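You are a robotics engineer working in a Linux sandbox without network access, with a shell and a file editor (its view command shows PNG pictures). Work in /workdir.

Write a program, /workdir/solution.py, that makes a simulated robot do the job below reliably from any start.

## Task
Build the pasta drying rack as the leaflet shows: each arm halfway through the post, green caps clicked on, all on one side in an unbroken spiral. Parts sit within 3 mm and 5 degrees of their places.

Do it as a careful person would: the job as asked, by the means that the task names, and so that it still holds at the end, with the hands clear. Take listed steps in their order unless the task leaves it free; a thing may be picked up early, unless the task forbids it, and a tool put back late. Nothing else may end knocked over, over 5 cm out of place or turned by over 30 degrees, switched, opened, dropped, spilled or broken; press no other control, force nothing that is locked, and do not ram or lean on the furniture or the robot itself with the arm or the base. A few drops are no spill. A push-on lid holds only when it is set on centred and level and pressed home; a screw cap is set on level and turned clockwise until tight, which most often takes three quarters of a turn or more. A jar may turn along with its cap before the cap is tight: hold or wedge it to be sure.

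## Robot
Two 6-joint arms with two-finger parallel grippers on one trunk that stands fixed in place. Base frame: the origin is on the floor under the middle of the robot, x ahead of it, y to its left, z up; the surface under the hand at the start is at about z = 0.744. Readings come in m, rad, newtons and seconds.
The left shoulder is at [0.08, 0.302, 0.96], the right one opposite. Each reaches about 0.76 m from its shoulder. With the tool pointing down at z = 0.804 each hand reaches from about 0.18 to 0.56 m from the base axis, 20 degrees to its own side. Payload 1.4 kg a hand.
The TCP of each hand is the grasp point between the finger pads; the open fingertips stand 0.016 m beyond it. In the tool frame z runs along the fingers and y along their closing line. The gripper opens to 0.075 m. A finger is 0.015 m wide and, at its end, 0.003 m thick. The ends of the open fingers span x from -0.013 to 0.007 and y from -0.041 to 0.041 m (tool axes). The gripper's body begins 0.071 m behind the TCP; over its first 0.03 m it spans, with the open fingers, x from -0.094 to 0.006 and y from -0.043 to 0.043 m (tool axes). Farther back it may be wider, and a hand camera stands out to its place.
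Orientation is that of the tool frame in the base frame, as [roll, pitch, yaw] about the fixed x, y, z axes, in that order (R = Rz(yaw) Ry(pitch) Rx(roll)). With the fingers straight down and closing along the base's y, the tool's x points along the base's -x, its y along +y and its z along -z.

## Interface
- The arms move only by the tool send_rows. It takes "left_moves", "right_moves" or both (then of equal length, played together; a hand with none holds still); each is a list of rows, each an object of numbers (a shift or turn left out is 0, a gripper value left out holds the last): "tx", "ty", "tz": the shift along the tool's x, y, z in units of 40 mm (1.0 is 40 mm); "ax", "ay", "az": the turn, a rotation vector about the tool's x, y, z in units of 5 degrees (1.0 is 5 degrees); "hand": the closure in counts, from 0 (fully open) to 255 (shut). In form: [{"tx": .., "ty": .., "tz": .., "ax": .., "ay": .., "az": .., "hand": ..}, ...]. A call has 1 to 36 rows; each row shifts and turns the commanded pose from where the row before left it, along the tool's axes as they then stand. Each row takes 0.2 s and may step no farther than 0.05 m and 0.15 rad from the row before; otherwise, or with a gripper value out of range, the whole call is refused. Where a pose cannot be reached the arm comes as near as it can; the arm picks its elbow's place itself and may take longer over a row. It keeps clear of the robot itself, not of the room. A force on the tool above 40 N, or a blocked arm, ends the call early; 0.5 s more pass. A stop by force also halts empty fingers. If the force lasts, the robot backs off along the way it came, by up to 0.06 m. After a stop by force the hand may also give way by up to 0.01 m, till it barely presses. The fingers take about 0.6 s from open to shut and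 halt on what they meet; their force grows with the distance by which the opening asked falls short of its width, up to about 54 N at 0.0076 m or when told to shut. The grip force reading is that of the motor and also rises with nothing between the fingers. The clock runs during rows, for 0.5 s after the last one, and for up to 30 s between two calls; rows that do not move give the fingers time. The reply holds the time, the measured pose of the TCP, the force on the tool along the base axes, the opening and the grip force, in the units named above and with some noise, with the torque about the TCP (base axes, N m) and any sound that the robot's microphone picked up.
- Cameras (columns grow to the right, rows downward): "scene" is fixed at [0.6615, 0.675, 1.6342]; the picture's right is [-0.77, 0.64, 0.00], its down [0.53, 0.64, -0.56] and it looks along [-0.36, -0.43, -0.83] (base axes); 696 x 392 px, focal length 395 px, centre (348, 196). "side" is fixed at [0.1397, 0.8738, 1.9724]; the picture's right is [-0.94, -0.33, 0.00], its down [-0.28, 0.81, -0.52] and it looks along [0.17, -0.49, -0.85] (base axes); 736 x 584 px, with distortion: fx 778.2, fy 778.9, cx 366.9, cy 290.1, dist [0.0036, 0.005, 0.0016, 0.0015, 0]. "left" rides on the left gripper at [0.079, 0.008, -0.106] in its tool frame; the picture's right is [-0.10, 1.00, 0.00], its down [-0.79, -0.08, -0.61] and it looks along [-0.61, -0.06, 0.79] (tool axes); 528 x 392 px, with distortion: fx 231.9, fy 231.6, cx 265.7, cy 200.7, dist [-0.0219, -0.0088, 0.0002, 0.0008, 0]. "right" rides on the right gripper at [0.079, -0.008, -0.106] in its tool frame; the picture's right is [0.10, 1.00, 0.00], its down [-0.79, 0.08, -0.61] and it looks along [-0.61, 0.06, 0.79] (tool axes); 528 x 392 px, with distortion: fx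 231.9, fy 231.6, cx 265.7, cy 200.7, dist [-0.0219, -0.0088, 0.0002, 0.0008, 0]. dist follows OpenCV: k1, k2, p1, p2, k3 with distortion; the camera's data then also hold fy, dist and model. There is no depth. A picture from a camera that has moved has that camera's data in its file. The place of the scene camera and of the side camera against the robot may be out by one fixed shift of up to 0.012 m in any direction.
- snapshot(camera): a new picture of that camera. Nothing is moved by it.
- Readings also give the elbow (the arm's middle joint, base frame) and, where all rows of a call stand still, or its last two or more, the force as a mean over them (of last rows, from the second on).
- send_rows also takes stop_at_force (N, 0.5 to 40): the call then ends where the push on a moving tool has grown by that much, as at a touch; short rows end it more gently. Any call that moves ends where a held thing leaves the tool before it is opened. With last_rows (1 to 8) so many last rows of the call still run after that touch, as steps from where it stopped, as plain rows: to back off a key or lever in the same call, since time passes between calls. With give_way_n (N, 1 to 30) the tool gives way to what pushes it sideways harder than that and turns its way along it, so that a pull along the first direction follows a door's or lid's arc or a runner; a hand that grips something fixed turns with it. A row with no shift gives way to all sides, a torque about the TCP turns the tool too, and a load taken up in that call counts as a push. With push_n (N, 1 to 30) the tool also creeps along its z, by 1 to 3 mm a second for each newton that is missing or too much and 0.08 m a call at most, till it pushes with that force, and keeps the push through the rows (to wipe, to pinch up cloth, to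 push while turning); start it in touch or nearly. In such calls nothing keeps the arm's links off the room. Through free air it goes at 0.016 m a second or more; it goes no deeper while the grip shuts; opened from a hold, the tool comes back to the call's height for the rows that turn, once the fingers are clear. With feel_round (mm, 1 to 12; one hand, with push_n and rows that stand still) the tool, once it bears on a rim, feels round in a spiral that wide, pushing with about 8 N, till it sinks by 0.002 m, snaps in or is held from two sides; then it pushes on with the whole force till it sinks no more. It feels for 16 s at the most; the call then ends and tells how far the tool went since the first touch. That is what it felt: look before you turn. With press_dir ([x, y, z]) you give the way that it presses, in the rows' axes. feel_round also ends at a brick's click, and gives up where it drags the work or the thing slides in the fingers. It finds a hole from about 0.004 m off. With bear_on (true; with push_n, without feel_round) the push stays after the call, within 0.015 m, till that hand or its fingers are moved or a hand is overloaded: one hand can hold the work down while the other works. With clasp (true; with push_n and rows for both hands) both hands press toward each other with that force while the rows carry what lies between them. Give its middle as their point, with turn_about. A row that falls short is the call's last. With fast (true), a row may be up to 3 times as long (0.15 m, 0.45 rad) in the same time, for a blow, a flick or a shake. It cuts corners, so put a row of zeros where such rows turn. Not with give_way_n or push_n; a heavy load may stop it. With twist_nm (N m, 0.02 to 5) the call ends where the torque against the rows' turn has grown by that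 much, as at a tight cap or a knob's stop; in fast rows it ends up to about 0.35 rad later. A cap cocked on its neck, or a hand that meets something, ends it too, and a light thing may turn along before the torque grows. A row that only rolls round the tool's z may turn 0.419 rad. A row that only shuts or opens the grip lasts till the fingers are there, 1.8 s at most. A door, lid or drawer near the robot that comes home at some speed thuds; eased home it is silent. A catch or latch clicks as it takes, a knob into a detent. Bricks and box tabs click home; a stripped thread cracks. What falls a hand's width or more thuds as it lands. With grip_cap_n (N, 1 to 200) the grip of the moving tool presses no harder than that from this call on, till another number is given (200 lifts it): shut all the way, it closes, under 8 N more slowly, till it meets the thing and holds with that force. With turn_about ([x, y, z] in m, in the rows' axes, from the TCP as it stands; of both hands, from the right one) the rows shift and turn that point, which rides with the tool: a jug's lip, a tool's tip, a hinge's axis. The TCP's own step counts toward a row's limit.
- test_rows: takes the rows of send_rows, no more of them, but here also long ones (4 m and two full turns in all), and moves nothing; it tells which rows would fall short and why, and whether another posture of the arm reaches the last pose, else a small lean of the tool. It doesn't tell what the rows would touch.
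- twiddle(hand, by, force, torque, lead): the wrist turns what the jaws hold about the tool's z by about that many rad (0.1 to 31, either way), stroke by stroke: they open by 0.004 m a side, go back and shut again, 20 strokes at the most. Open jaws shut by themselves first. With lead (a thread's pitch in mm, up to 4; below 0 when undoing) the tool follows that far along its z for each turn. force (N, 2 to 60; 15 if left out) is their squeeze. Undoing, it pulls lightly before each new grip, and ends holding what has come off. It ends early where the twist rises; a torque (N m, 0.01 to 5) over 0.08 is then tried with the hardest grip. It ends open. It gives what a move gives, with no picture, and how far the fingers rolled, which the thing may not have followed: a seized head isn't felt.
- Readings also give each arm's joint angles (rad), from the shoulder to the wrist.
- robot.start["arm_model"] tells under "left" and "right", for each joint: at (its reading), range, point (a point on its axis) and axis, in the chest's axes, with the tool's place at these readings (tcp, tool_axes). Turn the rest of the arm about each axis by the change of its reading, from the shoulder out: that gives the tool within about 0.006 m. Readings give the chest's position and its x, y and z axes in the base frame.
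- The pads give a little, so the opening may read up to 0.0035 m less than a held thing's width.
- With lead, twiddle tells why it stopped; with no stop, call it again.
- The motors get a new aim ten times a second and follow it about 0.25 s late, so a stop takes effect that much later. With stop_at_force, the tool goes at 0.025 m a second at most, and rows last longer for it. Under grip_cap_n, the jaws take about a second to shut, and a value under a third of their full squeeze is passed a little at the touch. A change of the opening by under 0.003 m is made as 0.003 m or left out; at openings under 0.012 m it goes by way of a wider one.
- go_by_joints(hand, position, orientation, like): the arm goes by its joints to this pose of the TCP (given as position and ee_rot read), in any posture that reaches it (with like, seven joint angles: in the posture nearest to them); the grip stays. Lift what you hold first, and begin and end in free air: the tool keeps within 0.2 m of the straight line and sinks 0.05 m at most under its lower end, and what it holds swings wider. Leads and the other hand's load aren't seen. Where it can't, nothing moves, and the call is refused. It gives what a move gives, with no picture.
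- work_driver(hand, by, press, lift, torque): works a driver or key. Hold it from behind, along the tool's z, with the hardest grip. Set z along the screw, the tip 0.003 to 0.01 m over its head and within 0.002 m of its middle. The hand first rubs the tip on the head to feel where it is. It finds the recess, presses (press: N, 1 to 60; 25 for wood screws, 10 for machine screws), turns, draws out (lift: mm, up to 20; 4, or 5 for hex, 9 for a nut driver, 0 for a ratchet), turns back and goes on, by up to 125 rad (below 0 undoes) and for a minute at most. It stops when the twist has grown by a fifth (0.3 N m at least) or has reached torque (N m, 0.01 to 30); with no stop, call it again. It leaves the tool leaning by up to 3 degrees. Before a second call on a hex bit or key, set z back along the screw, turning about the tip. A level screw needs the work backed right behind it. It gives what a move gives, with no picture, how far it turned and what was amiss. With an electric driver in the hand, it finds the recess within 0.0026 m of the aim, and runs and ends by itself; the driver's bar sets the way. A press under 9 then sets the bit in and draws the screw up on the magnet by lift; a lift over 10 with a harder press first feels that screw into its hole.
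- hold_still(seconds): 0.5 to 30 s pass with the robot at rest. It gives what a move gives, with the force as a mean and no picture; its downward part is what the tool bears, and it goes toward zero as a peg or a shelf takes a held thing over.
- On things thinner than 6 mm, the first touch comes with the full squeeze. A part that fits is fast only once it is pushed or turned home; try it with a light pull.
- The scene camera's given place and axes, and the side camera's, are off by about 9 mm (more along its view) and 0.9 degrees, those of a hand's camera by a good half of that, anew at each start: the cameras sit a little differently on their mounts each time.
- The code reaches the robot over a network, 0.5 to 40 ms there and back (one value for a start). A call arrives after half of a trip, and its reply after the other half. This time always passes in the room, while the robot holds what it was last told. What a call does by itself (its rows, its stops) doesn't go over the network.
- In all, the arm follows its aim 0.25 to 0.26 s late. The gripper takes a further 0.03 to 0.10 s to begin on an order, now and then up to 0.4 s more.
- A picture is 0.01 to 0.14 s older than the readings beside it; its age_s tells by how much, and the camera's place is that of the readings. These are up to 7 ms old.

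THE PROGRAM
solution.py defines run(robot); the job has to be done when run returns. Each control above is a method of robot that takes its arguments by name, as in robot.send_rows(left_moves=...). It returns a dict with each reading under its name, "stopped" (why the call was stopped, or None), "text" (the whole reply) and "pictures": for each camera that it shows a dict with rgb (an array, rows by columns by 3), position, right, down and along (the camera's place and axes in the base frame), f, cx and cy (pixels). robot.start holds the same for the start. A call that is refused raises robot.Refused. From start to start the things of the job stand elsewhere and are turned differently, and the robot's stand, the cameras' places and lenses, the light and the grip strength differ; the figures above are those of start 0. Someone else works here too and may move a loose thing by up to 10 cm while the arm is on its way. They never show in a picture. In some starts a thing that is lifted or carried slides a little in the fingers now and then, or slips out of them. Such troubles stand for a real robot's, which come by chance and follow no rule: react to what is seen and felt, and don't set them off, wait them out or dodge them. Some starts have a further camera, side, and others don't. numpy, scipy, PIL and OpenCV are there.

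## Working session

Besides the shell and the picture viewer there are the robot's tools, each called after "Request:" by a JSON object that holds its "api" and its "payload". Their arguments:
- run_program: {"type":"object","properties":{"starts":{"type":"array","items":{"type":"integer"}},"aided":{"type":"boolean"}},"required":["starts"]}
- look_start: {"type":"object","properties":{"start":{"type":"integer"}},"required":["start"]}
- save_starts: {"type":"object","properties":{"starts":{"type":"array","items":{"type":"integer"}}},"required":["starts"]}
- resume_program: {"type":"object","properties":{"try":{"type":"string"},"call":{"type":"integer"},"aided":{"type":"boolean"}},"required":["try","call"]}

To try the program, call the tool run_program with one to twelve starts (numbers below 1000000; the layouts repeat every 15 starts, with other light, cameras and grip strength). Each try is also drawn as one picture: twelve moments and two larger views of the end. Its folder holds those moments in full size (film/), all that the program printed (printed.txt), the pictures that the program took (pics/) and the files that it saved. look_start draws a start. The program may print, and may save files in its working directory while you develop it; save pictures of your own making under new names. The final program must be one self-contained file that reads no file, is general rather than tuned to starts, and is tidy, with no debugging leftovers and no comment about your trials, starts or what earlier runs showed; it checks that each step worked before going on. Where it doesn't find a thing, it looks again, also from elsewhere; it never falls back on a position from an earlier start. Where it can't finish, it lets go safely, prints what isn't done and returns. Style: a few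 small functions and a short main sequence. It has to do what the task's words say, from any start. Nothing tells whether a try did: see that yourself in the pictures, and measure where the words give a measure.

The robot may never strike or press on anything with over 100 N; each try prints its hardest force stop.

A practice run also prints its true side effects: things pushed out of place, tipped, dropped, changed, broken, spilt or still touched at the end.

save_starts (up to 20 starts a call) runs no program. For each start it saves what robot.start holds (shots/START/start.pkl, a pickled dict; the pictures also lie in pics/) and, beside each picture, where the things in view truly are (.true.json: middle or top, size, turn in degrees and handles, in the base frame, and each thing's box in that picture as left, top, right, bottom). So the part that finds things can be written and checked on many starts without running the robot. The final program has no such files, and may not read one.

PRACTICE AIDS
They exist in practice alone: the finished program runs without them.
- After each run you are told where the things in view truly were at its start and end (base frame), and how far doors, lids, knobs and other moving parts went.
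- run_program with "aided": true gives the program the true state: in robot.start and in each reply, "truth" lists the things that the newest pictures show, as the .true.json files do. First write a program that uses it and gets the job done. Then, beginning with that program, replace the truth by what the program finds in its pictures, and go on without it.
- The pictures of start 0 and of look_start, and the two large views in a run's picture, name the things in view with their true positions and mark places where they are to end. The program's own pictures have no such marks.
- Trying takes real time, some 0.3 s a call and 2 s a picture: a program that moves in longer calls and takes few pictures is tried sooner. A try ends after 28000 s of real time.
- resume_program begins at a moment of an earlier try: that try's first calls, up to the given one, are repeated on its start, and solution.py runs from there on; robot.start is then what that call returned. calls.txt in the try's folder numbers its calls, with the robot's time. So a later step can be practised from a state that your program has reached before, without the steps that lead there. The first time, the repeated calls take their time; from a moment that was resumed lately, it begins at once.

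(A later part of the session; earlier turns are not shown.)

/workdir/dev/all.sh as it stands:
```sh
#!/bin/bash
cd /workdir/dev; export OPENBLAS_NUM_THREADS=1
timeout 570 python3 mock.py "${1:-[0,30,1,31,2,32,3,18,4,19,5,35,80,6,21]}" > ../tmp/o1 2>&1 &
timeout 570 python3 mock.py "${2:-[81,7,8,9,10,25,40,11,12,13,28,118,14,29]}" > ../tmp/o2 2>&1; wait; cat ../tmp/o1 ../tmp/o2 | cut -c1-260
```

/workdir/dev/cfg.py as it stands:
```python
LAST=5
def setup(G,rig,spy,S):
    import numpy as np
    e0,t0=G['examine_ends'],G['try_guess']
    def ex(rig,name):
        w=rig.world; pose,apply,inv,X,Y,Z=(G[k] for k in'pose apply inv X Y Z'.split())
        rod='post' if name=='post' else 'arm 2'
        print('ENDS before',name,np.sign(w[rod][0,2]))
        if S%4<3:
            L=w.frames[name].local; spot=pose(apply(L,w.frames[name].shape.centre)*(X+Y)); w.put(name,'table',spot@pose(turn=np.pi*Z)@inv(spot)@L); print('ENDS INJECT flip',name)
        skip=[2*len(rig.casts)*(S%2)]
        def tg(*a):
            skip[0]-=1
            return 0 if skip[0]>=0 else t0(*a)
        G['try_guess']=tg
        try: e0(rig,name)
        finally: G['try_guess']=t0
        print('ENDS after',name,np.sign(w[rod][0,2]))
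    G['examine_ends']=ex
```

```bash
cd /workdir && dev/all.sh "[0,30,1,31,2,32,3,18,4,19,5,35,80,6,21,'052_start109513']" "[81,7,8,9,10,25,40,11,12,13,28,118,14,29,'052_start105000','052_start114015']" | cut -c1-200
```

```text
0 OK t 868 n 411 cpu 69 [440 125  13 240] [(0, 88)] [-41, 40, 8, -122, -47, -9, -9, 40] rake 0 over [] moved 1 low [('take an arm', 6), ('thread arm 5', 6)]
30 OK t 856 n 391 cpu 66 [440   5  14 245] [(0, 87)] [-40, 40, -130, -84, 40] rake 0 over [] moved 1 low []
1 OK t 793 n 356 cpu 47 [485 -44  14 255] [(0, 40)] [47, -130, -74, 40] rake 0 over [] moved 0 low []
31 OK t 862 n 397 cpu 50 [520  10  22 200] [(0, 40)] [47, -130, -84, 40] rake 0 over [] moved 3 low []
2 OK t 881 n 416 cpu 48 [515  30  15 195] [(0, 106)] [-59, 40, -130, -93, 40] rake 0 over [] moved 3 low []
32 OK t 890 n 407 cpu 55 [470  -9  17 242] [(0, 106)] [-59, 40, -130, -84, 40] rake 0 over [] moved 3 low []
3 OK t 857 n 396 cpu 64 [480   0  37 285] [(0, 38)] [39, 9, 19, -130, -83, 40] rake 0 over [] moved 2 low []
flipped 18 OK t 973 n 447 cpu 55 [520  15  39 225] [(0, 38)] [39, 9, 19, -130, -84, 40] rake 2 over [16, 16, 12, 12] moved 3 low []
4 OK t 995 n 473 cpu 64 [495  70   4 220] [(0, 108)] [-61, 40, -130, -93, -9, -9, 40] rake 1 over [16, 16, 12, 12] moved 4 low []
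81 OK t 1032 n 481 cpu 65 [515  30  38 138] [(1, 53)] [51, -27, 40, -130, -83, 40] rake 1 over [6, 6, 15, 15, 16, 16, 12, 12] moved 3 low [('take over post', 6), ('take over post', 6)]
7 OK t 867 n 403 cpu 50 [490 -34  14 180] [(0, 97)] [-50, 40, -130, -84, 40] rake 0 over [] moved 2 low []
8 OK t 891 n 414 cpu 50 [515  30  37 305] [(0, 114)] [-67, 40, -130, -93, 40] rake 0 over [] moved 3 low []
9 OK t 893 n 414 cpu 52 [520   5  34 255] [(0, 114)] [-67, 40, -130, -83, 40] rake 0 over [] moved 3 low []
10 OK t 890 n 410 cpu 58 [495 -14  15 274] [(0, 104)] [-57, 40, -131, -83, 40] rake 0 over [] moved 3 low []
25 OK t 955 n 450 cpu 53 [515  -9  41 195] [(0, 104)] [-57, 40, -130, -83, 40] rake 0 over [15, 15] moved 5 low []
40 OK t 919 n 427 cpu 57 [515  -9  18 235] [(0, 104)] [-57, 40, -130, -83, 40] rake 0 over [] moved 4 low []
11 OK t 917 n 429 cpu 57 [485 -64  12 245] [(0, 100)] [-53, 40, -130, -74, 40] rake 0 over [] moved 4 low []
12 OK t 915 n 426 cpu 52 [490 -29  12 149] [(0, 83)] [-36, 40, -130, -74, 40] rake 0 over [15, 15] moved 3 low []
13 OK t 831 n 392 cpu 53 [455 180  12 200] [(0, 68)] [-21, 41, -130, -46, 40] rake 0 over [] moved 1 low []
```

```bash
cd /workdir && (nohup dev/all.sh "[19,5,35,80,6,21,'052_start109513']" "[28,118,14,29,'052_start105000','052_start114015']" > tmp/o3 2>&1 &); sed -n 150,224p runs/053_start105000/out.txt | cut -c1-170
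```

```text
   dab [-0.4  0.2 -3.8] [-1.4  2.3 -0.9] [-1.3 -8.6 12.5] [-1.1 -0.2 12.  -1.4 -0.1  0.2]
    #92 t129 send l n4 [418.4 177.  917.1] F [-2.0, 0.2, 0.7] w 0.0367
    #93 t130 send l n4 [417.1 176.2 914.2] F [-0.1, -1.3, 8.8] w 0.0367
    #94 t132 send l n4 [419.  176.  916.9] F [-2.2, 1.2, 0.9] w 0.0367
   see#96 right b:85 p:87 | b[3,2,2]y-17t0 p[2,1,3]y-106t0
post miss [-1.2 -0.1  1.1 -0.   0.1  0. ]
    #97 t134 send l n2 [423.3 174.1 925.8] F [-1.5, 0.5, 0.3] w 0.0679
    #98 t136 send l n6 [379.4 188.6 942.7] F [1.9, -0.6, -1.2] w 0.0679
   see#100 left  p:71 a2:48 | p[4,0,3]y-107t0
   see#101 right b:83 p:94 | b[3,2,2]y-17t0 p[3,0,3]y-107t0
    #102 t142 send r n19 [ 273.9 -377.3 1058.6] F [0.2, 1.3, -0.3] w 0.0749
STEP 3 slide_rack [] call 102 t 142 real 203
  best hold the post (14, 8)
    #103 t143 send l n2 [379.4 188.6 942.7] F [1.0, -0.5, 0.1] w 0.0679
    #104 t145 send l n5 [368.8 192.5 870.4] F [-3.7, 0.3, 0.7] w 0.0679
   see#106 left  b:96 p:69 | b[4,1,2]y-17t0 p[4,1,3]y-107t0
    #107 t148 send l n5 [392.1 185.  860. ] F [-1.5, -1.2, 2.9] w 0.0679
   see#109 left  b:97 p:64 a3:30 a4:49 | b[4,1,1]y-17t0 p[4,1,2]y-107t0
    #110 t151 send l n5 [415.1 176.8 851.9] F [-1.8, 1.3, 2.3] w 0.0679
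   settle left [-0.1  0.7  0.3]
    #111 t152 send l n2 [416.2 176.1 852.3] F [-0.7, 0.7, -0.5] w 0.0371
slide [ 39.8 -47.1   0. ]
    #112 t154 send l n8 [455.1 128.4 850.2] F [-4.9, 4.1, -3.0] w 0.0353
    #113 t156 send l n3 [455.4 131.2 848.7] F [-1.6, -0.1, 0.2] w 0.0353
   see#115 left  b:95 p:79 a3:30 a4:21 | b[4,1,1]y-10t0 p[0,3,1]y-100t3
slide [11.9 -8.   0. ]
    #116 t158 send l n3 [468.4 119.3 850.3] F [-4.6, 3.1, -4.8] w 0.0353
    #117 t160 send l n3 [468.  120.1 849.2] F [-3.8, 2.5, -1.0] w 0.0353
   see#119 left  b:95 p:76 | b[3,1,1]y-7t0 p[-1,2,1]y-97t3
slide [0.6 1.4 0. ]
    #120 t162 send l n2 [469.2 123.8 849.3] F [-5.2, 1.9, -3.1] w 0.0683
    #121 t164 send l n6 [424.9 137.6 867.1] F [1.5, -0.3, -2.0] w 0.0683
   see#123 left  b:96 p:64 a4:45 | b[5,2,1]y-7t0 p[4,1,2]y-97t0
STEP 4 mount_first_arm [] call 123 t 165 real 233
ARM 0 97
  best take an arm (16, 13)
    #124 t172 send l n18 [ 276.3  375.2 1058.8] F [-1.2, -0.7, -3.0] w 0.0683
    #125 t173 send r n2 [ 273.5 -377.5 1058.6] F [1.9, -0.1, 1.2] w 0.0441
    #126 t177 send r n13 [333.6 -67.1 814.4] F [1.1, -0.3, 1.6] w 0.0441
   see#128 right b:86 p:100 | b[5,2,1]y-7t0 p[4,1,2]y-97t0
    #129 t180 send r n5 [344.7 -61.7 791.8] F [0.9, 2.9, 0.0] w 0.0441
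   see#131 right b:98 p:100 | b[5,3,1]y-7t0 p[4,1,2]y-97t0
    #132 t183 send r n5 [354.8 -62.6 768.4] F [-1.7, -0.6, 1.0] w 0.0441
   settle right [ 0.9 -0.6  0.2]
    #133 t184 send r n2 [355.7 -60.9 768.4] F [-0.7, -1.1, 0.6] w 0.0109
    #134 t185 send r n6 [357.  -61.7 817.4] F [0.0, 1.1, -1.6] w 0.0109
  best thread arm 0 (24, 4)
    #135 t191 send r n20 [ 482.2 -101.7  905. ] F [-0.5, 1.1, 0.4] w 0.0109
   see#137 right b:100 a0:52 | b[5,2,1]y-7t0 a0[-1,37,0]
    #138 t200 send l n27 [ 497.7   51.3 1017.3] F [-8.1, 5.5, -5.5] w 0.0683
   see#140 left  b:100 p:75 a0:70 | b[5,2,1]y-7t0 p[4,2,1]y-97t0 a0[-1,38,1]
   slid arm 0 0.796812749003984 -109.04471449211957
    #141 t204 send r n10 [466.3  15.8 910.7] F [-2.7, -4.5, 0.5] w 0.0109
    #142 t210 send l n24 [ 459.1   24.7 1021.3] F [8.0, -4.1, 3.6] w 0.0683
   see#144 left  b:70 p:81 a0:60 | b[4,2,1]y-7t0 p[3,1,2]y-97t1
   slid arm 0 0.9488752556237219 72.76259629912224
    #145 t214 send r n7 [477.1 -50.9 909.2] F [1.6, 1.4, -2.3] w 0.0109
    #146 t214 send r n1 [477.9 -50.5 909.6] F [-3.4, -1.5, 1.1] w 0.0109
   see#148 left  b:100 p:86 a0:97 | b[4,1,1]y-7t0 p[3,1,1]y-97t0 a0[4,1,1]
   settle right [ 0.9 -0.9 -2.8]
    #149 t216 send r n1 [477.2 -47.9 911.2] F [-0.3, -0.3, 2.1] w 0.0109
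   settle right [ 1.5 -3.3 -2. ]
    #150 t217 send r n1 [475.2 -46.  909.1] F [0.5, 0.9, 0.6] w 0.0109
   settle right [ 0.8  0.1 -0.1]
    #151 t218 send r n1 [474.7 -40.7 909.4] F [0.3, 1.6, 1.2] w 0.0109
    #152 t220 send r n7 [472.5 -31.5 910. ] F [-0.4, -1.6, -3.3] w 0.0109
   see#154 left  b:98 p:86 a0:95 a1:0 | b[4,1,1]y-7t0 p[3,1,1]y-98t0 a0[4,1,1]
   dab [ 0.8  0.1 -3.1] [0.5 0.4 2.2] [-1.  -0.1 11.6] [-0.2 -0.1 11.5 -0.3 -0.9  0.2]
    #155 t223 send r n4 [467.8 -16.5 910.2] F [-1.2, -2.3, 0.6] w 0.0109
   see#157 left  b:100 p:86 a0:91 | b[4,1,1]y-7t0 p[3,1,1]y-98t0 a0[4,1,0]
  entered [ 0.3 -0.1 -1.1]
  entered [ 0.3 -0.1 -1.1]
    #159 t226 send r n6 [463.7  13.3 912.8] F [-0.7, -1.9, -0.2] w 0.0109
   see#161 left  b:79 p:85 a0:97 | b[4,2,1]y-7t0 p[3,1,1]y-98t0 a0[4,1,1]
  thread -93 [ -0.1  -1.6 -93.8  -1.1  -0.1   0.1]
```

```bash
cd /workdir && cat src/k_arms.py src/m_main.py
```

```text
# ---------------------------------------------------------------- holding arms, turning the rack

HEAD, TAIL = -1, 1
CAP_SEAT = ARM_END - CAP_HALF
TURNING_FORCE, POST_ROCKS = 4.0, 1.3 * DEG


def end_grasps(world, arm, end):
    """Grasps of one end of an arm, with their costs."""
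    flip = pose(turn=np.pi * X * (end == TAIL))
    along = CAP_SEAT if end == HEAD or world.on(arm) else ARM_TIP - 12
    top = from_the_top(world[arm] @ flip)
    return [((abs(roll) + 2 * abs(pitch - 55)) * 3e-5, flip @ rod_grasp(-along, pitch, top + roll))
            for pitch in range(25, 101, 15) for roll in range(-105, 106, 15)]


def holding_merit(space, T):
    return space.merit(T, backed(T))


def hold_end(rig, hand, arm, end, grasp=None):
    world, space = rig.world, rig.space(hand, width=OPENING)
    if grasp is None:
        grasp = best_of(end_grasps(world, arm, end), lambda grasp: holding_merit(space, world[arm] @ grasp),
                        "hold " + arm, 0.011)
    name = world.on(arm)[0] if end == TAIL and world.on(arm) else arm
    take_hold(rig, hand, name, inv(world[name]) @ world[arm] @ grasp)


def off_centre(world, arm):
    """How far an arm has gone beyond the middle of its hole."""
    return offset(world["post"] @ world.frames[arm].seat[1], world[arm])[2]


def slide_arm(rig, hand, camera):
    """Slides the held arm to near the middle of its hole. Friction rocks the post, so it is led a little downhill."""
    world, arm = rig.world, rig.held(hand)
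    level = unit(world[arm][:3, 2] * (X + Y))

    def slide(way):
        goal, axis = off_centre(world, arm) + way, unit(level - np.sign(way) * POST_ROCKS * Z)
        middle = (world["post"] @ world.frames[arm].seat[1])[:3, 3]
        motion = pose(middle + goal * axis, np.cross(world[arm][:3, 2], axis)) @ pose(-world[arm][:3, 3])
        rig.glide(hand, motion @ world[hand], speed=0.05, push=TOUCHING)
        rig.check(camera, ["post", arm], 2)
        LOG('  thread', round(goal / MM), offset(world["post"] @ world.frames[arm].seat[1], world[arm]) / spread(1, 1))  # DEV
        return abs(off_centre(world, arm) - goal) < 0.01

    for _ in range(10):
        way = np.clip(-off_centre(world, arm), -0.031, 0.031)
        if abs(way) < 0.006:
            return
        if not slide(way):
            slide(-0.01 * np.sign(way))
    raise Setback(arm + " is stuck in the post")


def watch(rig, hand, arm):
    """The camera with which to watch a hand slide an arm: that of the other hand, if it can get a view."""
    world, home = rig.world, pose(-off_centre(rig.world, arm) * rig.world[arm][:3, 2]) @ rig.world[hand]
    free = -np.sign(offset(world[arm], world[hand])[2]) * Z
    with contextlib.suppress(NoWay):
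        rig.look_from(OTHER[hand], arm, [-0.07 * free, 0.135 * free], distances=(0.25, 0.3), pitches=(20, 35, 50),
                      reserved=rig.space(hand).swept(backed(world[hand]), home, backed(home)))
        return OTHER[hand]
    LOG('  best', 'NO VIEW ' + arm, (0, 0))  # DEV
    return hand


def centre_and_let_go(rig, hand, arm, moved):
    """Slides the arm that a hand has hold of to the middle of its hole."""
    world, camera = rig.world, watch(rig, hand, arm)
    rig.check(camera, [arm, "post"], moved)
    world.attach(arm, hand)
    slide_arm(rig, hand, camera)
    for attempt in range(6):
        LOG('  centre', round(off_centre(world, arm) / MM, 1))  # DEV
        if abs(off_centre(world, arm)) < (0.7 + 0.1 * attempt) * MM:
            break
        rig.settle(hand, pose(-off_centre(world, arm) * world[arm][:3, 2]) @ world[hand], world[arm], (4, 4, 0.5))
        rig.check(camera, [arm, "post"])
    let_go(rig, hand)
    rig.check(camera, [arm, "post"])
    LOG('  centre end', round(off_centre(world, arm) / MM, 1))  # DEV


def centre_arm(rig, arm):
    """Takes a threaded arm by the handiest end and centres it."""
    ways = sorted(itertools.product(HANDS, (HEAD, TAIL)),
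                  key=lambda way: norm(apply(rig.world[arm], way[1] * 0.13 * Z) - FOOT[way[0]][:3, 3]))
    for hand, end in ways:
        with contextlib.suppress(NoWay):
            hold_end(rig, hand, arm, end)
            break
    else:
        raise NoWay("no way to hold " + arm)
    centre_and_let_go(rig, hand, arm, moved=1)
    park(rig, *HANDS)


def plan_stroke(rig, turn):
    """The most of a turn that can be done at once: its angle, the arm, the left hand's end and both grasps."""
    world, count, margin = rig.world, int(abs(turn) / (10 * DEG)) + 1, (10 - rig.setbacks) * MM
    stages = [move_rack(world.copy(), 0, turn * i / count) for i in range(count + 1)]
    spaces = {hand: [later_space(rig, hand, stage) for stage in stages] for hand in HANDS}

    def share(hand, arm, grasp):
        merits = (holding_merit(space, stage[arm] @ grasp) for space, stage in zip(spaces[hand], stages))
        return (len(list(itertools.takewhile(lambda merit: merit > margin, merits))) - 1) / count

    def start(arm, end):
        return np.sign(turn) * wrap(heading(end * world[arm][:3, 2]) - np.pi / 2)

    strokes, ideal = [], -min(abs(turn) / 2, 40 * DEG)
    levers = sorted(itertools.product(world.on("post"), (HEAD, TAIL)), key=lambda lever: abs(start(*lever) - ideal))
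    for rank, (arm, end) in enumerate(lever for lever in levers if -110 < start(*lever) / DEG < 72):
        if strokes and (rank > 2 or strokes[-1][0] == turn):
            break
        most = min(1, (75 * DEG - start(arm, end)) / abs(turn))
        with contextlib.suppress(NoWay):
            grasps = {hand: best_of(end_grasps(world, arm, end * SIDE[hand]), functools.partial(share, hand, arm),
                                    "turn the rack", most) for hand in HANDS}
            strokes.append((turn * min(most, *(share(hand, arm, grasps[hand]) for hand in HANDS)), arm, end, grasps))
    if not strokes:
        raise NoWay("no way to turn the rack")
    return max(strokes, key=lambda stroke: abs(stroke[0]))


def swing(rig, turn, force):
    """Both hands, on the ends of an arm, go round the post and push along their way; gives how far they got."""
    world, paths, pushes = rig.world, {}, {}
    before = np.array([apply(world[hand], PINCH / 2) for hand in HANDS])
    post, rows = world["post"][:3, 3], int(abs(turn) / (3.5 * DEG)) + 2
    motions = [pose(post, turn * (i + 1) / rows * Z) @ pose(-post) for i in range(rows)]
    for hand, pinch in zip(HANDS, before):
        path = rig.limbs[hand].line([motion @ world[hand] for motion in motions])
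        paths[hand] = [piece[-1] for piece in np.split(path, rows)]
        pushes[hand] = pinch, force * np.cross(Z, unit((pinch - post) * (X + Y)))
    try:
        rig.follow(paths, pushes)
    finally:
        after = np.array([apply(world[hand], PINCH / 2) for hand in HANDS])
        turned = wrap(heading(after[0] - after[1]) - heading(before[0] - before[1]))
        move_rack(world, np.mean(after - before, axis=0), turned)
    LOG('  swing', round(turn / DEG, 1), round(turned / DEG, 1), np.mean(after - before, axis=0) / MM)  # DEV
    return turned


def turn_rack(rig, k, direction):
    """Turns the rack, with a hand on each end of an arm, until hole k points this way."""
    world = rig.world
    for tolerance in (4, 10, 10, 12, 12):
        turn = wrap(direction - hole_heading(world["post"], k))
        LOG('turn', round(turn / DEG))  # DEV
        if abs(turn) < tolerance * DEG:
            return
        stroke, arm, end, grasps = plan_stroke(rig, turn)
        park(rig, RIGHT)
        for hand in HANDS:
            hold_end(rig, hand, arm, end * SIDE[hand], grasps[hand])
        slack = 3 * DEG * np.sign(stroke)
        left = stroke + slack
        for force in TURNING_FORCE * np.array([1, 1.3, 1.6]):
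            if left / slack > 1:
                left -= swing(rig, left, force * np.sign(stroke))
        swing(rig, -slack, 0)
        let_go(rig, LEFT)
        centre_and_let_go(rig, RIGHT, arm, moved=5)
        park(rig, LEFT)
    raise Setback("the rack did not turn")


def facing(rig, k, window, directions, plan):
    """Makes a plan for work at hole k; the rack is turned if the hole points badly or the work keeps failing."""
    if not rig.threaded:
        return plan()
    now, leniency = hole_heading(rig.world["post"], k) / DEG, 3 * max(rig.setbacks - 1, 0)
    if not window[0] - leniency < now < window[1] + leniency:
        turn_rack(rig, k, directions[0] * DEG)
    elif rig.setbacks in (4, 6):
        turn_rack(rig, k, max(directions, key=lambda direction: abs(direction - now)) * DEG)
    for direction in directions[1:]:
        with contextlib.suppress(NoWay):
            return plan()
        turn_rack(rig, k, direction * DEG)
    return plan()


# ---------------------------------------------------------------- threading arms

TIP = pose(ARM_TIP * MM * Z)
THROUGH = ARM_TIP + POST_RADIUS
PLAY_IN_HOLE = spread((0.4, 0.4, 100), (1, 1, 1000))
ROLLS = sorted(range(-105, 106, 15), key=abs)
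ARM_HOLDS = [(abs(pitch - 65) * 1e-4 + (along + CAP_SEAT) * 2e-4, (along, pitch))
             for along in (-CAP_SEAT, -62) for pitch in range(40, 101, 5)]
MAKESHIFT_HOLDS = (LEFT, 120), (RIGHT, -CAP_SEAT), (RIGHT, -62), (LEFT, 0), (RIGHT, 0), (RIGHT, 120), (LEFT, -CAP_SEAT)
BY_THE_TIP = pose(turn=np.pi * X) @ rod_grasp(-120, 55, 0), rod_grasp(120, 120, 0)
BY_THE_MIDDLE = pose(turn=np.pi * X) @ rod_grasp(0, 80, 0), rod_grasp(0, 90, 0)


def in_hole(k, depth, roll):
    return hole(k) @ pose((depth - THROUGH) * MM * Z, roll * DEG * Z)


def upright_roll(world, arm):
    """The roll in its hole with which the hand that holds an arm is right above it."""
    return -heading((inv(world[arm]) @ world[RIGHT])[:3, 2]) / DEG


def threading_poses(world, arm, k, roll):
    poses = [tool_for(world, RIGHT, arm, world["post"] @ in_hole(k, depth, roll)) for depth in (-25, 70, THROUGH)]
    return poses + [backed(poses[-1])]


def threading_merit(world, room, arm, k, grasp):
    later = holding(world, RIGHT, arm, grasp)
    run_up = room.above_ground(apply(world["post"] @ in_hole(k, -25, 0), ARM.points))
    return min(run_up, max(room.merit(*threading_poses(later, arm, k, roll)) for roll in ROLLS))


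def first_hole(world):
    """The rack cannot be turned until it has an arm, so that goes into the lowest hole that points a handy way."""
    return next((k for k in (0, 1) if hole_heading(world["post"], k) > 33 * DEG), 2)


def first_arm_merit(rig, quarter):
    """How much room the first arm would have, with the post in this quarter of its socket."""
    world = move_rack(rig.world.copy(), np.r_[rig.spot, 0] - rig.world["base"][:3, 3], 0)
    stand_post(world, quarter)
    room, k = later_space(rig, RIGHT, world), first_hole(world)
    return max(threading_merit(world, room, ARMS[0], k, rod_grasp(-CAP_SEAT, pitch, 0)) for pitch in (50, 65, 80))


def threading_grasp(rig, arm, k):
    merit = functools.partial(threading_merit, rig.world, later_space(rig, RIGHT, rig.world), arm, k)
    return best_of([(cost / 2, rod_grasp(*hold, 0)) for cost, hold in ARM_HOLDS], merit, "thread " + arm)


def plan_arm(rig, k):
    """The hand, the loose arm and the grasp for hole k; arms that lie in the rack's way come first."""
    world = rig.world
    loose = sorted(at_hand(world, [arm for arm in ARMS if arm not in rig.threaded.values()]),
                   key=lambda arm: (arm in world.on("arm rest"), norm(world[arm][:2, 3] - rig.spot)))
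    for arm in loose:
        if arm in world.on("table") and norm(apply(inv(world["base"]) @ world[arm], ARM.points), axis=1).min() < 0.15:
            with contextlib.suppress(NoWay):
                return best_hold(rig, k, [arm])
    return best_hold(rig, k, loose)


def best_hold(rig, k, loose):
    """The hand, the one of these arms and the grasp that suit hole k best; if need be, the grasp is changed later."""
    world, spaces = rig.world, {hand: later_space(rig, hand, rig.world) for hand in HANDS}
    later_merit = functools.cache(lambda *hold: threading_merit(world, spaces[RIGHT], loose[0], k, rod_grasp(*hold, 0)))

    def grasp(arm, along, pitch, roll=0):
        low = apply(inv(world["table"]) @ world[arm], along * MM * Z)[2] < 0.014
        return rod_grasp(along, pitch, from_the_top(world[arm]) + roll, PINCH * (1.4 if low else 0.5))

    def merit_now(option):
        return 2 * picking_merit(spaces[option[0]], world[option[1]] @ grasp(*option[1:]))

    options = [(cost + 0.001 * i, (RIGHT, arm, *hold)) for i, arm in enumerate(loose) for cost, hold in ARM_HOLDS]
    try:
        option = best_of(options, lambda option: min(merit_now(option), later_merit(*option[2:])), "take an arm", 0.016)
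    except NoWay:
        threading_grasp(rig, loose[0], k)
        options = [(0.002 * (i + j) + (abs(pitch - 80) + 3 * abs(roll)) * 1e-4, (hand, arm, along, pitch, roll))
                   for i, arm in enumerate(loose) for j, (hand, along) in enumerate(MAKESHIFT_HOLDS)
                   for pitch in range(40, 141, 10) for roll in range(-60, 61, 12)]
        option = best_of(options, merit_now, "take an arm", 0.016)
    return option[0], option[1], grasp(*option[1:])


def regrip_arm(rig, arm, k):
    """Passes an arm from hand to hand until the right one holds it as hole k needs."""
    world = rig.world
    for _ in range(4):
        hand, room = world.frames[arm].parent, later_space(rig, RIGHT, world)
        grasp = inv(world[arm]) @ world[hand]
        if hand == RIGHT and grasp[2, 3] < 0.003 and threading_merit(world, room, arm, k, grasp) > 0.003:
            return
        if hand == LEFT and grasp[2, 3] > -0.03:
            hand_over(rig, hand, threading_grasp(rig, arm, k))
        else:
            hand_over(rig, hand, *(BY_THE_TIP if grasp[2, 3] < 0.05 else BY_THE_MIDDLE))
    raise NoWay(f"no way to hold {arm} for threading")


def seen_from_above(rig, arm):
    """The world as the scene camera has it; if post or held arm show badly, the arm may have glanced off the post."""
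    picture, seen, parts = rig.picture("scene"), rig.world.copy(), [*rig.world.parts("base"), arm]
    shares = fit(seen.copy(), picture, parts, needed=0)
    if min(shares.get("post", 1), shares.get(arm, 1)) < 0.65:
        seen.unsettle(["post"], 6)
        seen.loosen(arm, spread(0, 3 * Z), about=pose(seen[RIGHT][:3, 3]))
        fit(seen, picture, parts, needed=0.6)
    return seen


def thread_arm(rig, k):
    world, arm, room = rig.world, rig.held(RIGHT), later_space(rig, RIGHT, rig.world)
    roll = best_of([(abs(roll) * 5e-5, upright_roll(world, arm) + roll) for roll in ROLLS],
                   lambda roll: room.merit(*threading_poses(world, arm, k, roll)), "thread " + arm, 0.03)
    park(rig, LEFT)
    bring(rig, RIGHT, world["post"] @ in_hole(k, -25, roll))
    way = rig.space(RIGHT).swept(*threading_poses(world, arm, k, roll))
    views = rig.cross_views(LEFT, arm, apply(TIP, [0.013 * Z, -0.02 * Z]), reserved=way)
    feel_in(rig, RIGHT, "post", in_hole(k, 0.5, roll) @ TIP, TIP, depth=11, force=0.5, views=views)
    rig.glide(RIGHT, tool_for(world, RIGHT, arm, world["post"] @ in_hole(k, 28, roll)), speed=0.05, push=TOUCHING)
    rig.check(LEFT, ["post", arm], 2)
    for seen in (world, seen_from_above(rig, arm)):
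        LOG('  entered', offset(seen["post"] @ in_hole(k, 28, 0) @ TIP, seen[arm] @ TIP)[:3] / MM)  # DEV
        if norm(offset(seen["post"] @ in_hole(k, 28, roll) @ TIP, seen[arm] @ TIP)[:3]) > 0.012:
            raise Setback(arm + " did not go into its hole")
    rig.threaded[k], world.frames[arm].seat = arm, ("post", in_hole(k, THROUGH, roll), PLAY_IN_HOLE)
    slide_arm(rig, RIGHT, LEFT)
    let_go(rig, RIGHT)
    rig.check(LEFT, ["post", arm])
# ---------------------------------------------------------------- the job

def look_around(rig):
    survey(rig, AS_LAID_OUT, least_views=6)
    need(rig.world, AS_LAID_OUT)
    examine_ends(rig, "post")
    examine_ends(rig, "arm rest")
    rig.world.put("post rest", "table", spot_under(rig.world.frames["post"].local, 0.132 * Z))
    park(rig, RIGHT)
    rig.spot, rig.doubtful = work_spot(rig), set()


def mount_arm(rig, k):
    LOG('ARM', k, round(hole_heading(rig.world["post"], k) / DEG))  # DEV
    if k not in rig.threaded:
        if not set(map(rig.held, HANDS)) & set(ARMS):
            least = 60 if k + 1 in rig.threaded else 33
            window, directions = (least, 115), (max(least + 14, 47 + 30 * (k % 3)), 70, 90)
            pick(rig, *facing(rig, k, window, directions, lambda: plan_arm(rig, k)))
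        arm, = set(map(rig.held, HANDS)) & set(ARMS)
        regrip_arm(rig, arm, k)
        fetch_far_caps(rig, arm, k)
        thread_arm(rig, k)
    park(rig, LEFT)
    if abs(off_centre(rig.world, rig.threaded[k])) > 0.012:
        centre_arm(rig, rig.threaded[k])


def mount_first_arm(rig):
    mount_arm(rig, min(rig.threaded, default=first_hole(rig.world)))


def mount_cap(rig, k):
    mount_arm(rig, k)
    arm = rig.threaded[k]
    if not rig.world.on(arm):
        if not rig.held(LEFT):
            pick(rig, LEFT, *facing(rig, k, (70, 125), (107 if k % 3 else 87, 100), lambda: plan_cap(rig, arm)))
        press_cap(rig, arm)


def rack_pictures(rig):
    """Pictures of both tiers of the rack from both sides, and one from above."""
    for hand in HANDS:
        for tier in TIERS:
            ends = [apply(hole(k), end * ARM_END * MM * Z) for k in tier for end in (HEAD, TAIL)]
            with contextlib.suppress(NoWay):
                rig.look_from(hand, "post", ends, distances=(0.27, 0.32, 0.37), pitches=(20, 30, 42))
                rig.world.unsettle([rig.threaded[k] for k in tier], 2)
                yield rig.check(hand, [])
        park(rig, hand)
    yield rig.check("scene", [])


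def measure_arms(rig):
    """Places the arms along their holes by the mean of several views; gives those that showed in more than one."""
    world, readings = rig.world, {arm: [] for arm in ARMS}
    for picture in rack_pictures(rig):
        for arm in ARMS:
            share, seen = slid_to_fit(world, picture, arm, 5)
            if share >= 0.5:
                readings[arm].append((off_centre(seen, arm), seen.doubt(arm)[2] ** -2))
    measured = [arm for arm in ARMS if len(readings[arm]) > 1]
    for arm in measured:
        values, weights = np.transpose(readings[arm])
        world.relabel(arm, pose((np.average(values, weights=weights) - off_centre(world, arm)) * Z))
    LOG('off', np.array([off_centre(world, rig.threaded[k]) for k in range(6)]) / MM, [len(r) for r in readings.values()])  # DEV
    return measured


def true_up(rig):
    """Slides back any arm that has crept off centre."""
    for tolerance in (1.4, 1.6, 1.8, 2.0, 2.0):
        measured = measure_arms(rig)
        astray = [arm for arm in measured if abs(off_centre(rig.world, arm)) > tolerance * MM]
        if not astray:
            break
        for arm in astray:
            centre_arm(rig, arm)
    if astray or measured != ARMS:
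        rig.doubtful.update(ARMS)
        raise Setback("not all arms showed halfway through with their caps on")


def free_hands(rig):
    """Draws the hands back from whatever they were at; loose parts stay in them."""
    for hand in HANDS:
        limb, name = rig.limbs[hand], rig.held(hand)
        if limb.shut and (not name or rig.world.frames[name].seat):
            rig.doubtful.update(rig.threaded.values())
            let_go(rig, hand)
        elif limb.refuge is not None:
            refuge, limb.refuge = limb.refuge, None
            rig.glide(hand, refuge, push=TOUCHING)


def recover(rig, thoroughly):
    """Frees the hands and looks where things are; if thoroughly, it also empties them and tidies up."""
    free_hands(rig)
    if rig.spot is None:
        return
    for hand in filter(rig.held, HANDS if thoroughly else ()):
        with contextlib.suppress(NoWay):
            put_back(rig, hand)
    if thoroughly:
        rig.doubtful.update(rig.threaded.values(), awkward_caps(rig), rig.fallen)
    look_again(rig, least_views=2 * thoroughly)
    gather_caps(rig)
    if thoroughly and rig.world.on("base") and not rig.held(LEFT) and norm(rig.spot - rig.world["base"][:2, 3]) > 0.025:
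        with contextlib.suppress(NoWay):
            slide_rack(rig)
    park(rig, *HANDS)


def title(step, *args):
    return " ".join([*step.__name__.split("_"), *map(str, args)])


def persist(rig, step, *args):
    """Does a step; after a setback, which it reports, it looks round and tries again."""
    reason = None
    for attempt in range(TRIES):
        rig.setbacks = attempt
        try:
            if reason:
                recover(rig, thoroughly=attempt > 2 or attempt > 1 and isinstance(reason, NoWay))
            return step(rig, *args)
        except (Setback, np.linalg.LinAlgError) as setback:
            LOG('SETBACK', repr(setback), [f.name for f in __import__('traceback').extract_tb(setback.__traceback__)][1:])  # DEV
            print(f"Setback at {title(step, *args)}: {setback}.")
            reason = setback
    raise Setback(reason)


TRIES, TIERS = 8, ((0, 1, 2), (3, 4, 5))
STEPS = [(look_around,), (gather_caps,), (mount_post,), (slide_rack,), (mount_first_arm,),
         *((mount_arm, k) for k in (0, 1, 2)), *((mount_cap, k) for k in (2, 1, 0)),
         *((mount_arm, k) for k in (3, 4, 5)), *((mount_cap, k) for k in (5, 4, 3)), (true_up,)]


def clear_hands(rig):
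    """Puts back whatever the hands still hold and takes them out of the way, as far as that can be done."""
    with contextlib.suppress(Setback):
        free_hands(rig)
    for hand in HANDS:
        with contextlib.suppress(Setback):
            if rig.held(hand):
                put_back(rig, hand)
        with contextlib.suppress(Setback):
            park(rig, hand)


def run(robot):
    rig, to_do = Rig(robot), list(STEPS)
    try:
        while to_do:
            persist(rig, *to_do[0])
            to_do.pop(0)
        print("The rack is built.")
    except Setback as setback:
        print(f"Gave up: {setback}.")
        print("Not done:", ", ".join(itertools.starmap(title, to_do)))
    clear_hands(rig)
```

```bash
cd /workdir && cat dev/sheet3.py; python3 dev/sheet3.py 053_start105000 3 1 128 131 137 140 144 148 195 196; sed -n 1,60p runs/053_start105000/out.txt | grep -v "   find" | cut -c1-200
```

```text
"""sheet3.py RUN cols scale n n n...   (from shots.pkl)"""
import sys,pickle,cv2,numpy as np
run,cols,sc=sys.argv[1],int(sys.argv[2]),float(sys.argv[3]); ims=[]; want=[int(a) for a in sys.argv[4:]]
f=open(f'/workdir/runs/{run}/shots.pkl','rb')
while True:
    try: s=pickle.load(f)
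    except Exception: break
    if s['n'] in want:
        im=cv2.resize(s['pic']['rgb'][...,::-1],(int(528*sc),int(392*sc)),interpolation=cv2.INTER_AREA); cv2.putText(im,f"{s['n']} {s['cam']}",(3,14),0,.5,(0,255,255),1); ims.append(im)
    if s['n']>=max(want): break
while len(ims)%cols: ims.append(ims[0]*0)
cv2.imwrite('/workdir/tmp/a.png',np.vstack([np.hstack(ims[i:i+cols]) for i in range(0,len(ims),cols)]))
STEP 0 look_around [] call 0 t 0 real 0
    #1 t1 go_b l n0 [ 186.9  525.4 1018.9] F [0.1, 0.0, 0.3] w 0.0749
    #2 t3 send l n7 [ 275.8  378.1 1059.4] F [-2.1, 1.0, -2.4] w 0.0749
    #3 t4 go_b r n0 [271.9 -22.3 976.1] F [0.6, 0.8, -0.5] w 0.0749
    #4 t7 send r n12 [ 275.6 -379.2 1060.5] F [1.9, -0.3, 2.0] w 0.0749
   see#6 scene  | 
   see#7 side   | 
   see#8 left  lf-1:98 lf1:95 | 
   see#8 left  b:100 p:95 | b[8,-2,-2]y-17t0 p[9,0,-2]y-95t90
   holes 0 1.11 1.11 -0.56
   see#9 right rf-1:86 rf1:98 | 
   see#9 right  | 
    #10 t17 send l n6 [ 327.5  299.6 1076.2] F [-3.8, 0.9, -4.4] w 0.0749
   see#12 left  b:100 p:99 | b[8,-2,-1]y-17t0 p[9,0,-1]y-95t90
   holes 5 1.04 0.9 -0.55
    #13 t21 send r n5 [ 331.5 -300.3 1079.5] F [-3.9, -1.6, -4.8] w 0.0749
   see#15 right b:100 | b[10,1,-2]y-17t0
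    #16 t26 send l n7 [ 419.5  132.5 1096.6] F [-1.7, 1.0, -2.3] w 0.0749
   see#18 left  b:100 | b[10,1,-2]y-17t0
    #19 t30 send r n7 [ 424.4 -130.5 1100.1] F [0.7, -2.4, -0.4] w 0.0749
   see#21 right b:99 p:79 a0:0 a1:6 a2:25 a3:37 | b[8,2,-1]y-17t0 p[8,4,-1]y-95t90
```

View /workdir/tmp/a.png

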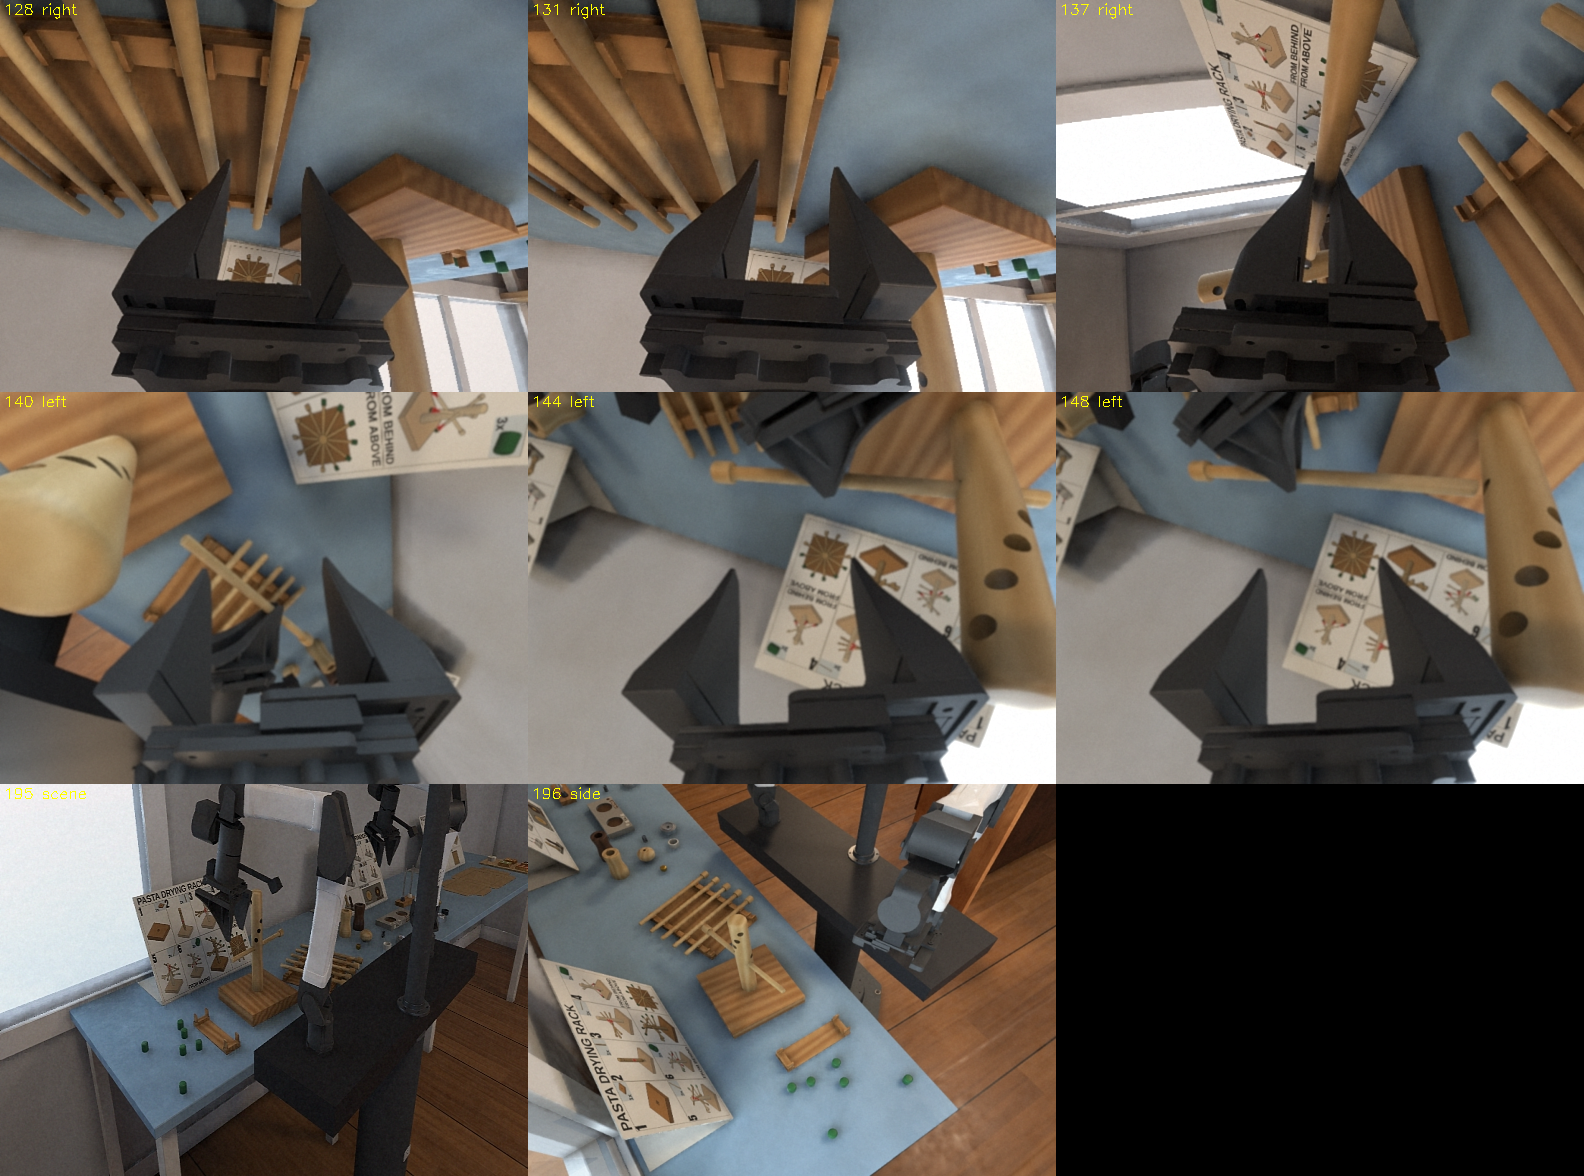

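```bash
cd /workdir && for r in 049 050 051 052; do echo == $r; grep "ENDS\|   ends\|SETBACK\|slid" runs/${r}_start105000/out.txt | cut -c1-100 | head -20; grep -m3 "a0\[" runs/${r}_start105000/out.txt | cut -c1-200; done; grep -n "a0\|\[" dev/harness.py | head -40; cat tmp/o1 tmp/o2 | cut -c1-200
```

```text
== 049
== 050
== 051
== 052
ENDS before post 1.0
ENDS INJECT flip post
   ends post scene camera [78 98]
   ends post right camera [0 0]
   ends post left camera [19 17]
   ends post side camera [ 76 105]
ENDS after post 1.0
ENDS before arm rest -1.0
ENDS INJECT flip arm rest
   ends arm rest scene camera [34 23]
   ends arm rest right camera [ 4 10]
   ends arm rest left camera [0 0]
   ends arm rest side camera [99 82]
   ends arm rest right camera [95 69]
ENDS after arm rest 1.0
STEP 3 slide_rack [] call 100 t 132 real 177
slide [ 35.5 -48.2   0. ]
slide [ 10.9 -11.5   0. ]
slide [ 2.5 -0.8  0. ]
   slid arm 0 0.9487179487179487 -27.293533635578612
   see#135 right b:98 a0:55 | b[9,4,1]y-8t0 a0[4,30,1]
   see#138 left  b:100 p:89 a0:73 | b[8,3,1]y-8t0 p[9,2,2]y-98t0 a0[5,30,1]
   see#142 left  b:100 p:87 a0:96 a2:29 a5:17 | b[8,3,1]y-8t0 p[8,3,2]y-98t0 a0[10,2,1]
4:    G=G['run'].__globals__; globals().update({k:v for k,v in G.items() if k[:2]!='__'})
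5:    G['run']=lambda robot:run_dev(G,robot)
6:def short(n): return ''.join(w[0] if not w[-1].isdigit() else w for w in n.split())
9:    for n,v in st[0].items(): f=w.frames[n]; f.parent,f.reading,f.local=v[:3]; f.seat=v[3] if len(v)>3 else None
10:    w.covariance=np.array(st[1],float); w.known={}
17:            if name=='snapshot': s.pic=r['pictures'][kw['camera']]; return r
18:            if name=='hold_still' and not r['stopped']: return r
19:            h=kw.get('hand') or ('left' if 'left_moves' in kw else 'right'); rows=kw.get(h+'_moves',[])
20:            ex=[l for l in r['text'].split('\n') if l and not l.startswith(('left_','right_','time_s','chest','left joints','right joints'))]
21:            print(f"    #{s.n} t{s.t:.0f} {name[:4]} {h[0]} n{len(rows)}",*[k for k in kw if k[-5:]!='moves' and name=='send_rows'],np.array(r[h+'_position'])*1e3,'F',r[h+'_ft_force'],'w',r[h+'_grip_width'],*(['!!',ex] if ex else []),*(['STOP',r['stopped']] if r['stopped'] else []))
25:    out=[]
27:        T=[t for t in th or [] if t['name'].endswith(n.split()[0])]
29:        c=apply(w[n],w.frames[n].shape.centre); t=min(T,key=lambda t:norm(c-t['centre']))
30:        if norm(c-t['centre'])<.04 or n in('base','post'): out.append(f"{short(n)}{np.round((c-t['centre'])/MM).astype(int).tolist()}".replace(' ','')+(f"y{t['yaw']:.0f}t{t['tilt']:.0f}" if n in('base','post') else ''))
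35:    spy=Spy(robot); S=int(os.getcwd().split('start')[-1].split('_')[0]); first=0; cur=[0]; t0=time.time()
37:        d=os.path.dirname(cfg['RESUME']); st=pickle.load(open(cfg['RESUME'],'rb')); spy.start=pickle.load(open(d+'/start.pkl','rb'))
39:    rig=spy.rig=Rig(spy); spy.calls=open('calls.pkl','wb'); shots=open('shots.pkl','wb'); G['LOG']=print
41:        wload(rig.world,st['world']); rig.__dict__.update(st['rig']); rig.terrain.__dict__.update(st['terrain']); first=st['step']; spy.n=st['n']
42:        for h in HANDS: rig.limbs[h].__dict__.update(st[h])
44:        st=dict(world=wstate(rig.world),rig={k:v for k,v in rig.__dict__.items() if k not in('robot','world','terrain','limbs')},terrain=rig.terrain.__dict__,step=cur[0],n=spy.n)
45:        for h in HANDS: st[h]={k:v for k,v in rig.limbs[h].__dict__.items() if k!='world'}
46:        st['rig']['reply']=dict(rig.reply); pickle.dump(st,open(f'ck_{spy.n}_{tag}.pkl','wb'))
47:    G['CHECKPOINT']=checkpoint; pic0=Rig.picture; fit0=G['fit']; depth=[0]
51:        depth[0]+=1
53:        finally: depth[0]-=1
54:        if w is rig.world and not depth[0]:
55:            key=[n for n in sh if w.frames[n].parent in HANDS or n in('base','post')]; sh0=sh; sh={n:v for n,v in sh.items() if n in key or v<.5 or w.rides_on(n,'base')}
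56:            print(f'   see#{spy.n}',p.camera[:5],' '.join(f'{short(n)}:{v*100:.0f}' for n,v in sh.items()),'|',errors(w,spy.truth,key)); sh=sh0
58:    Rig.picture=picture; G['fit']=fit
60:        if 'setup' in cfg: cfg['setup'](G,rig,spy,S)
61:        if 'experiment' in cfg: cfg['experiment'](G,rig,spy,S); return
62:        for i,(step,*args) in list(enumerate(STEPS))[first:cfg.get('LAST')]:
63:            cur[0]=i; print(f'STEP {i} {step.__name__} {args} call {spy.n} t {spy.t:.0f} real {time.time()-t0:.0f}'); checkpoint(rig,f'step{i}')
65:        cur[0]+=1; checkpoint(rig,'end'); print('END',file=out)
67:        traceback.print_exc(file=sys.stdout); print('FAILED step',cur[0],repr(e)[:150],file=out)grep: runs/049_start105000/out.txt: No such file or directory
grep: runs/049_start105000/out.txt: No such file or directory
grep: runs/050_start105000/out.txt: No such file or directory
grep: runs/050_start105000/out.txt: No such file or directory
grep: runs/051_start105000/out.txt: No such file or directory
grep: runs/051_start105000/out.txt: No such file or directory
```

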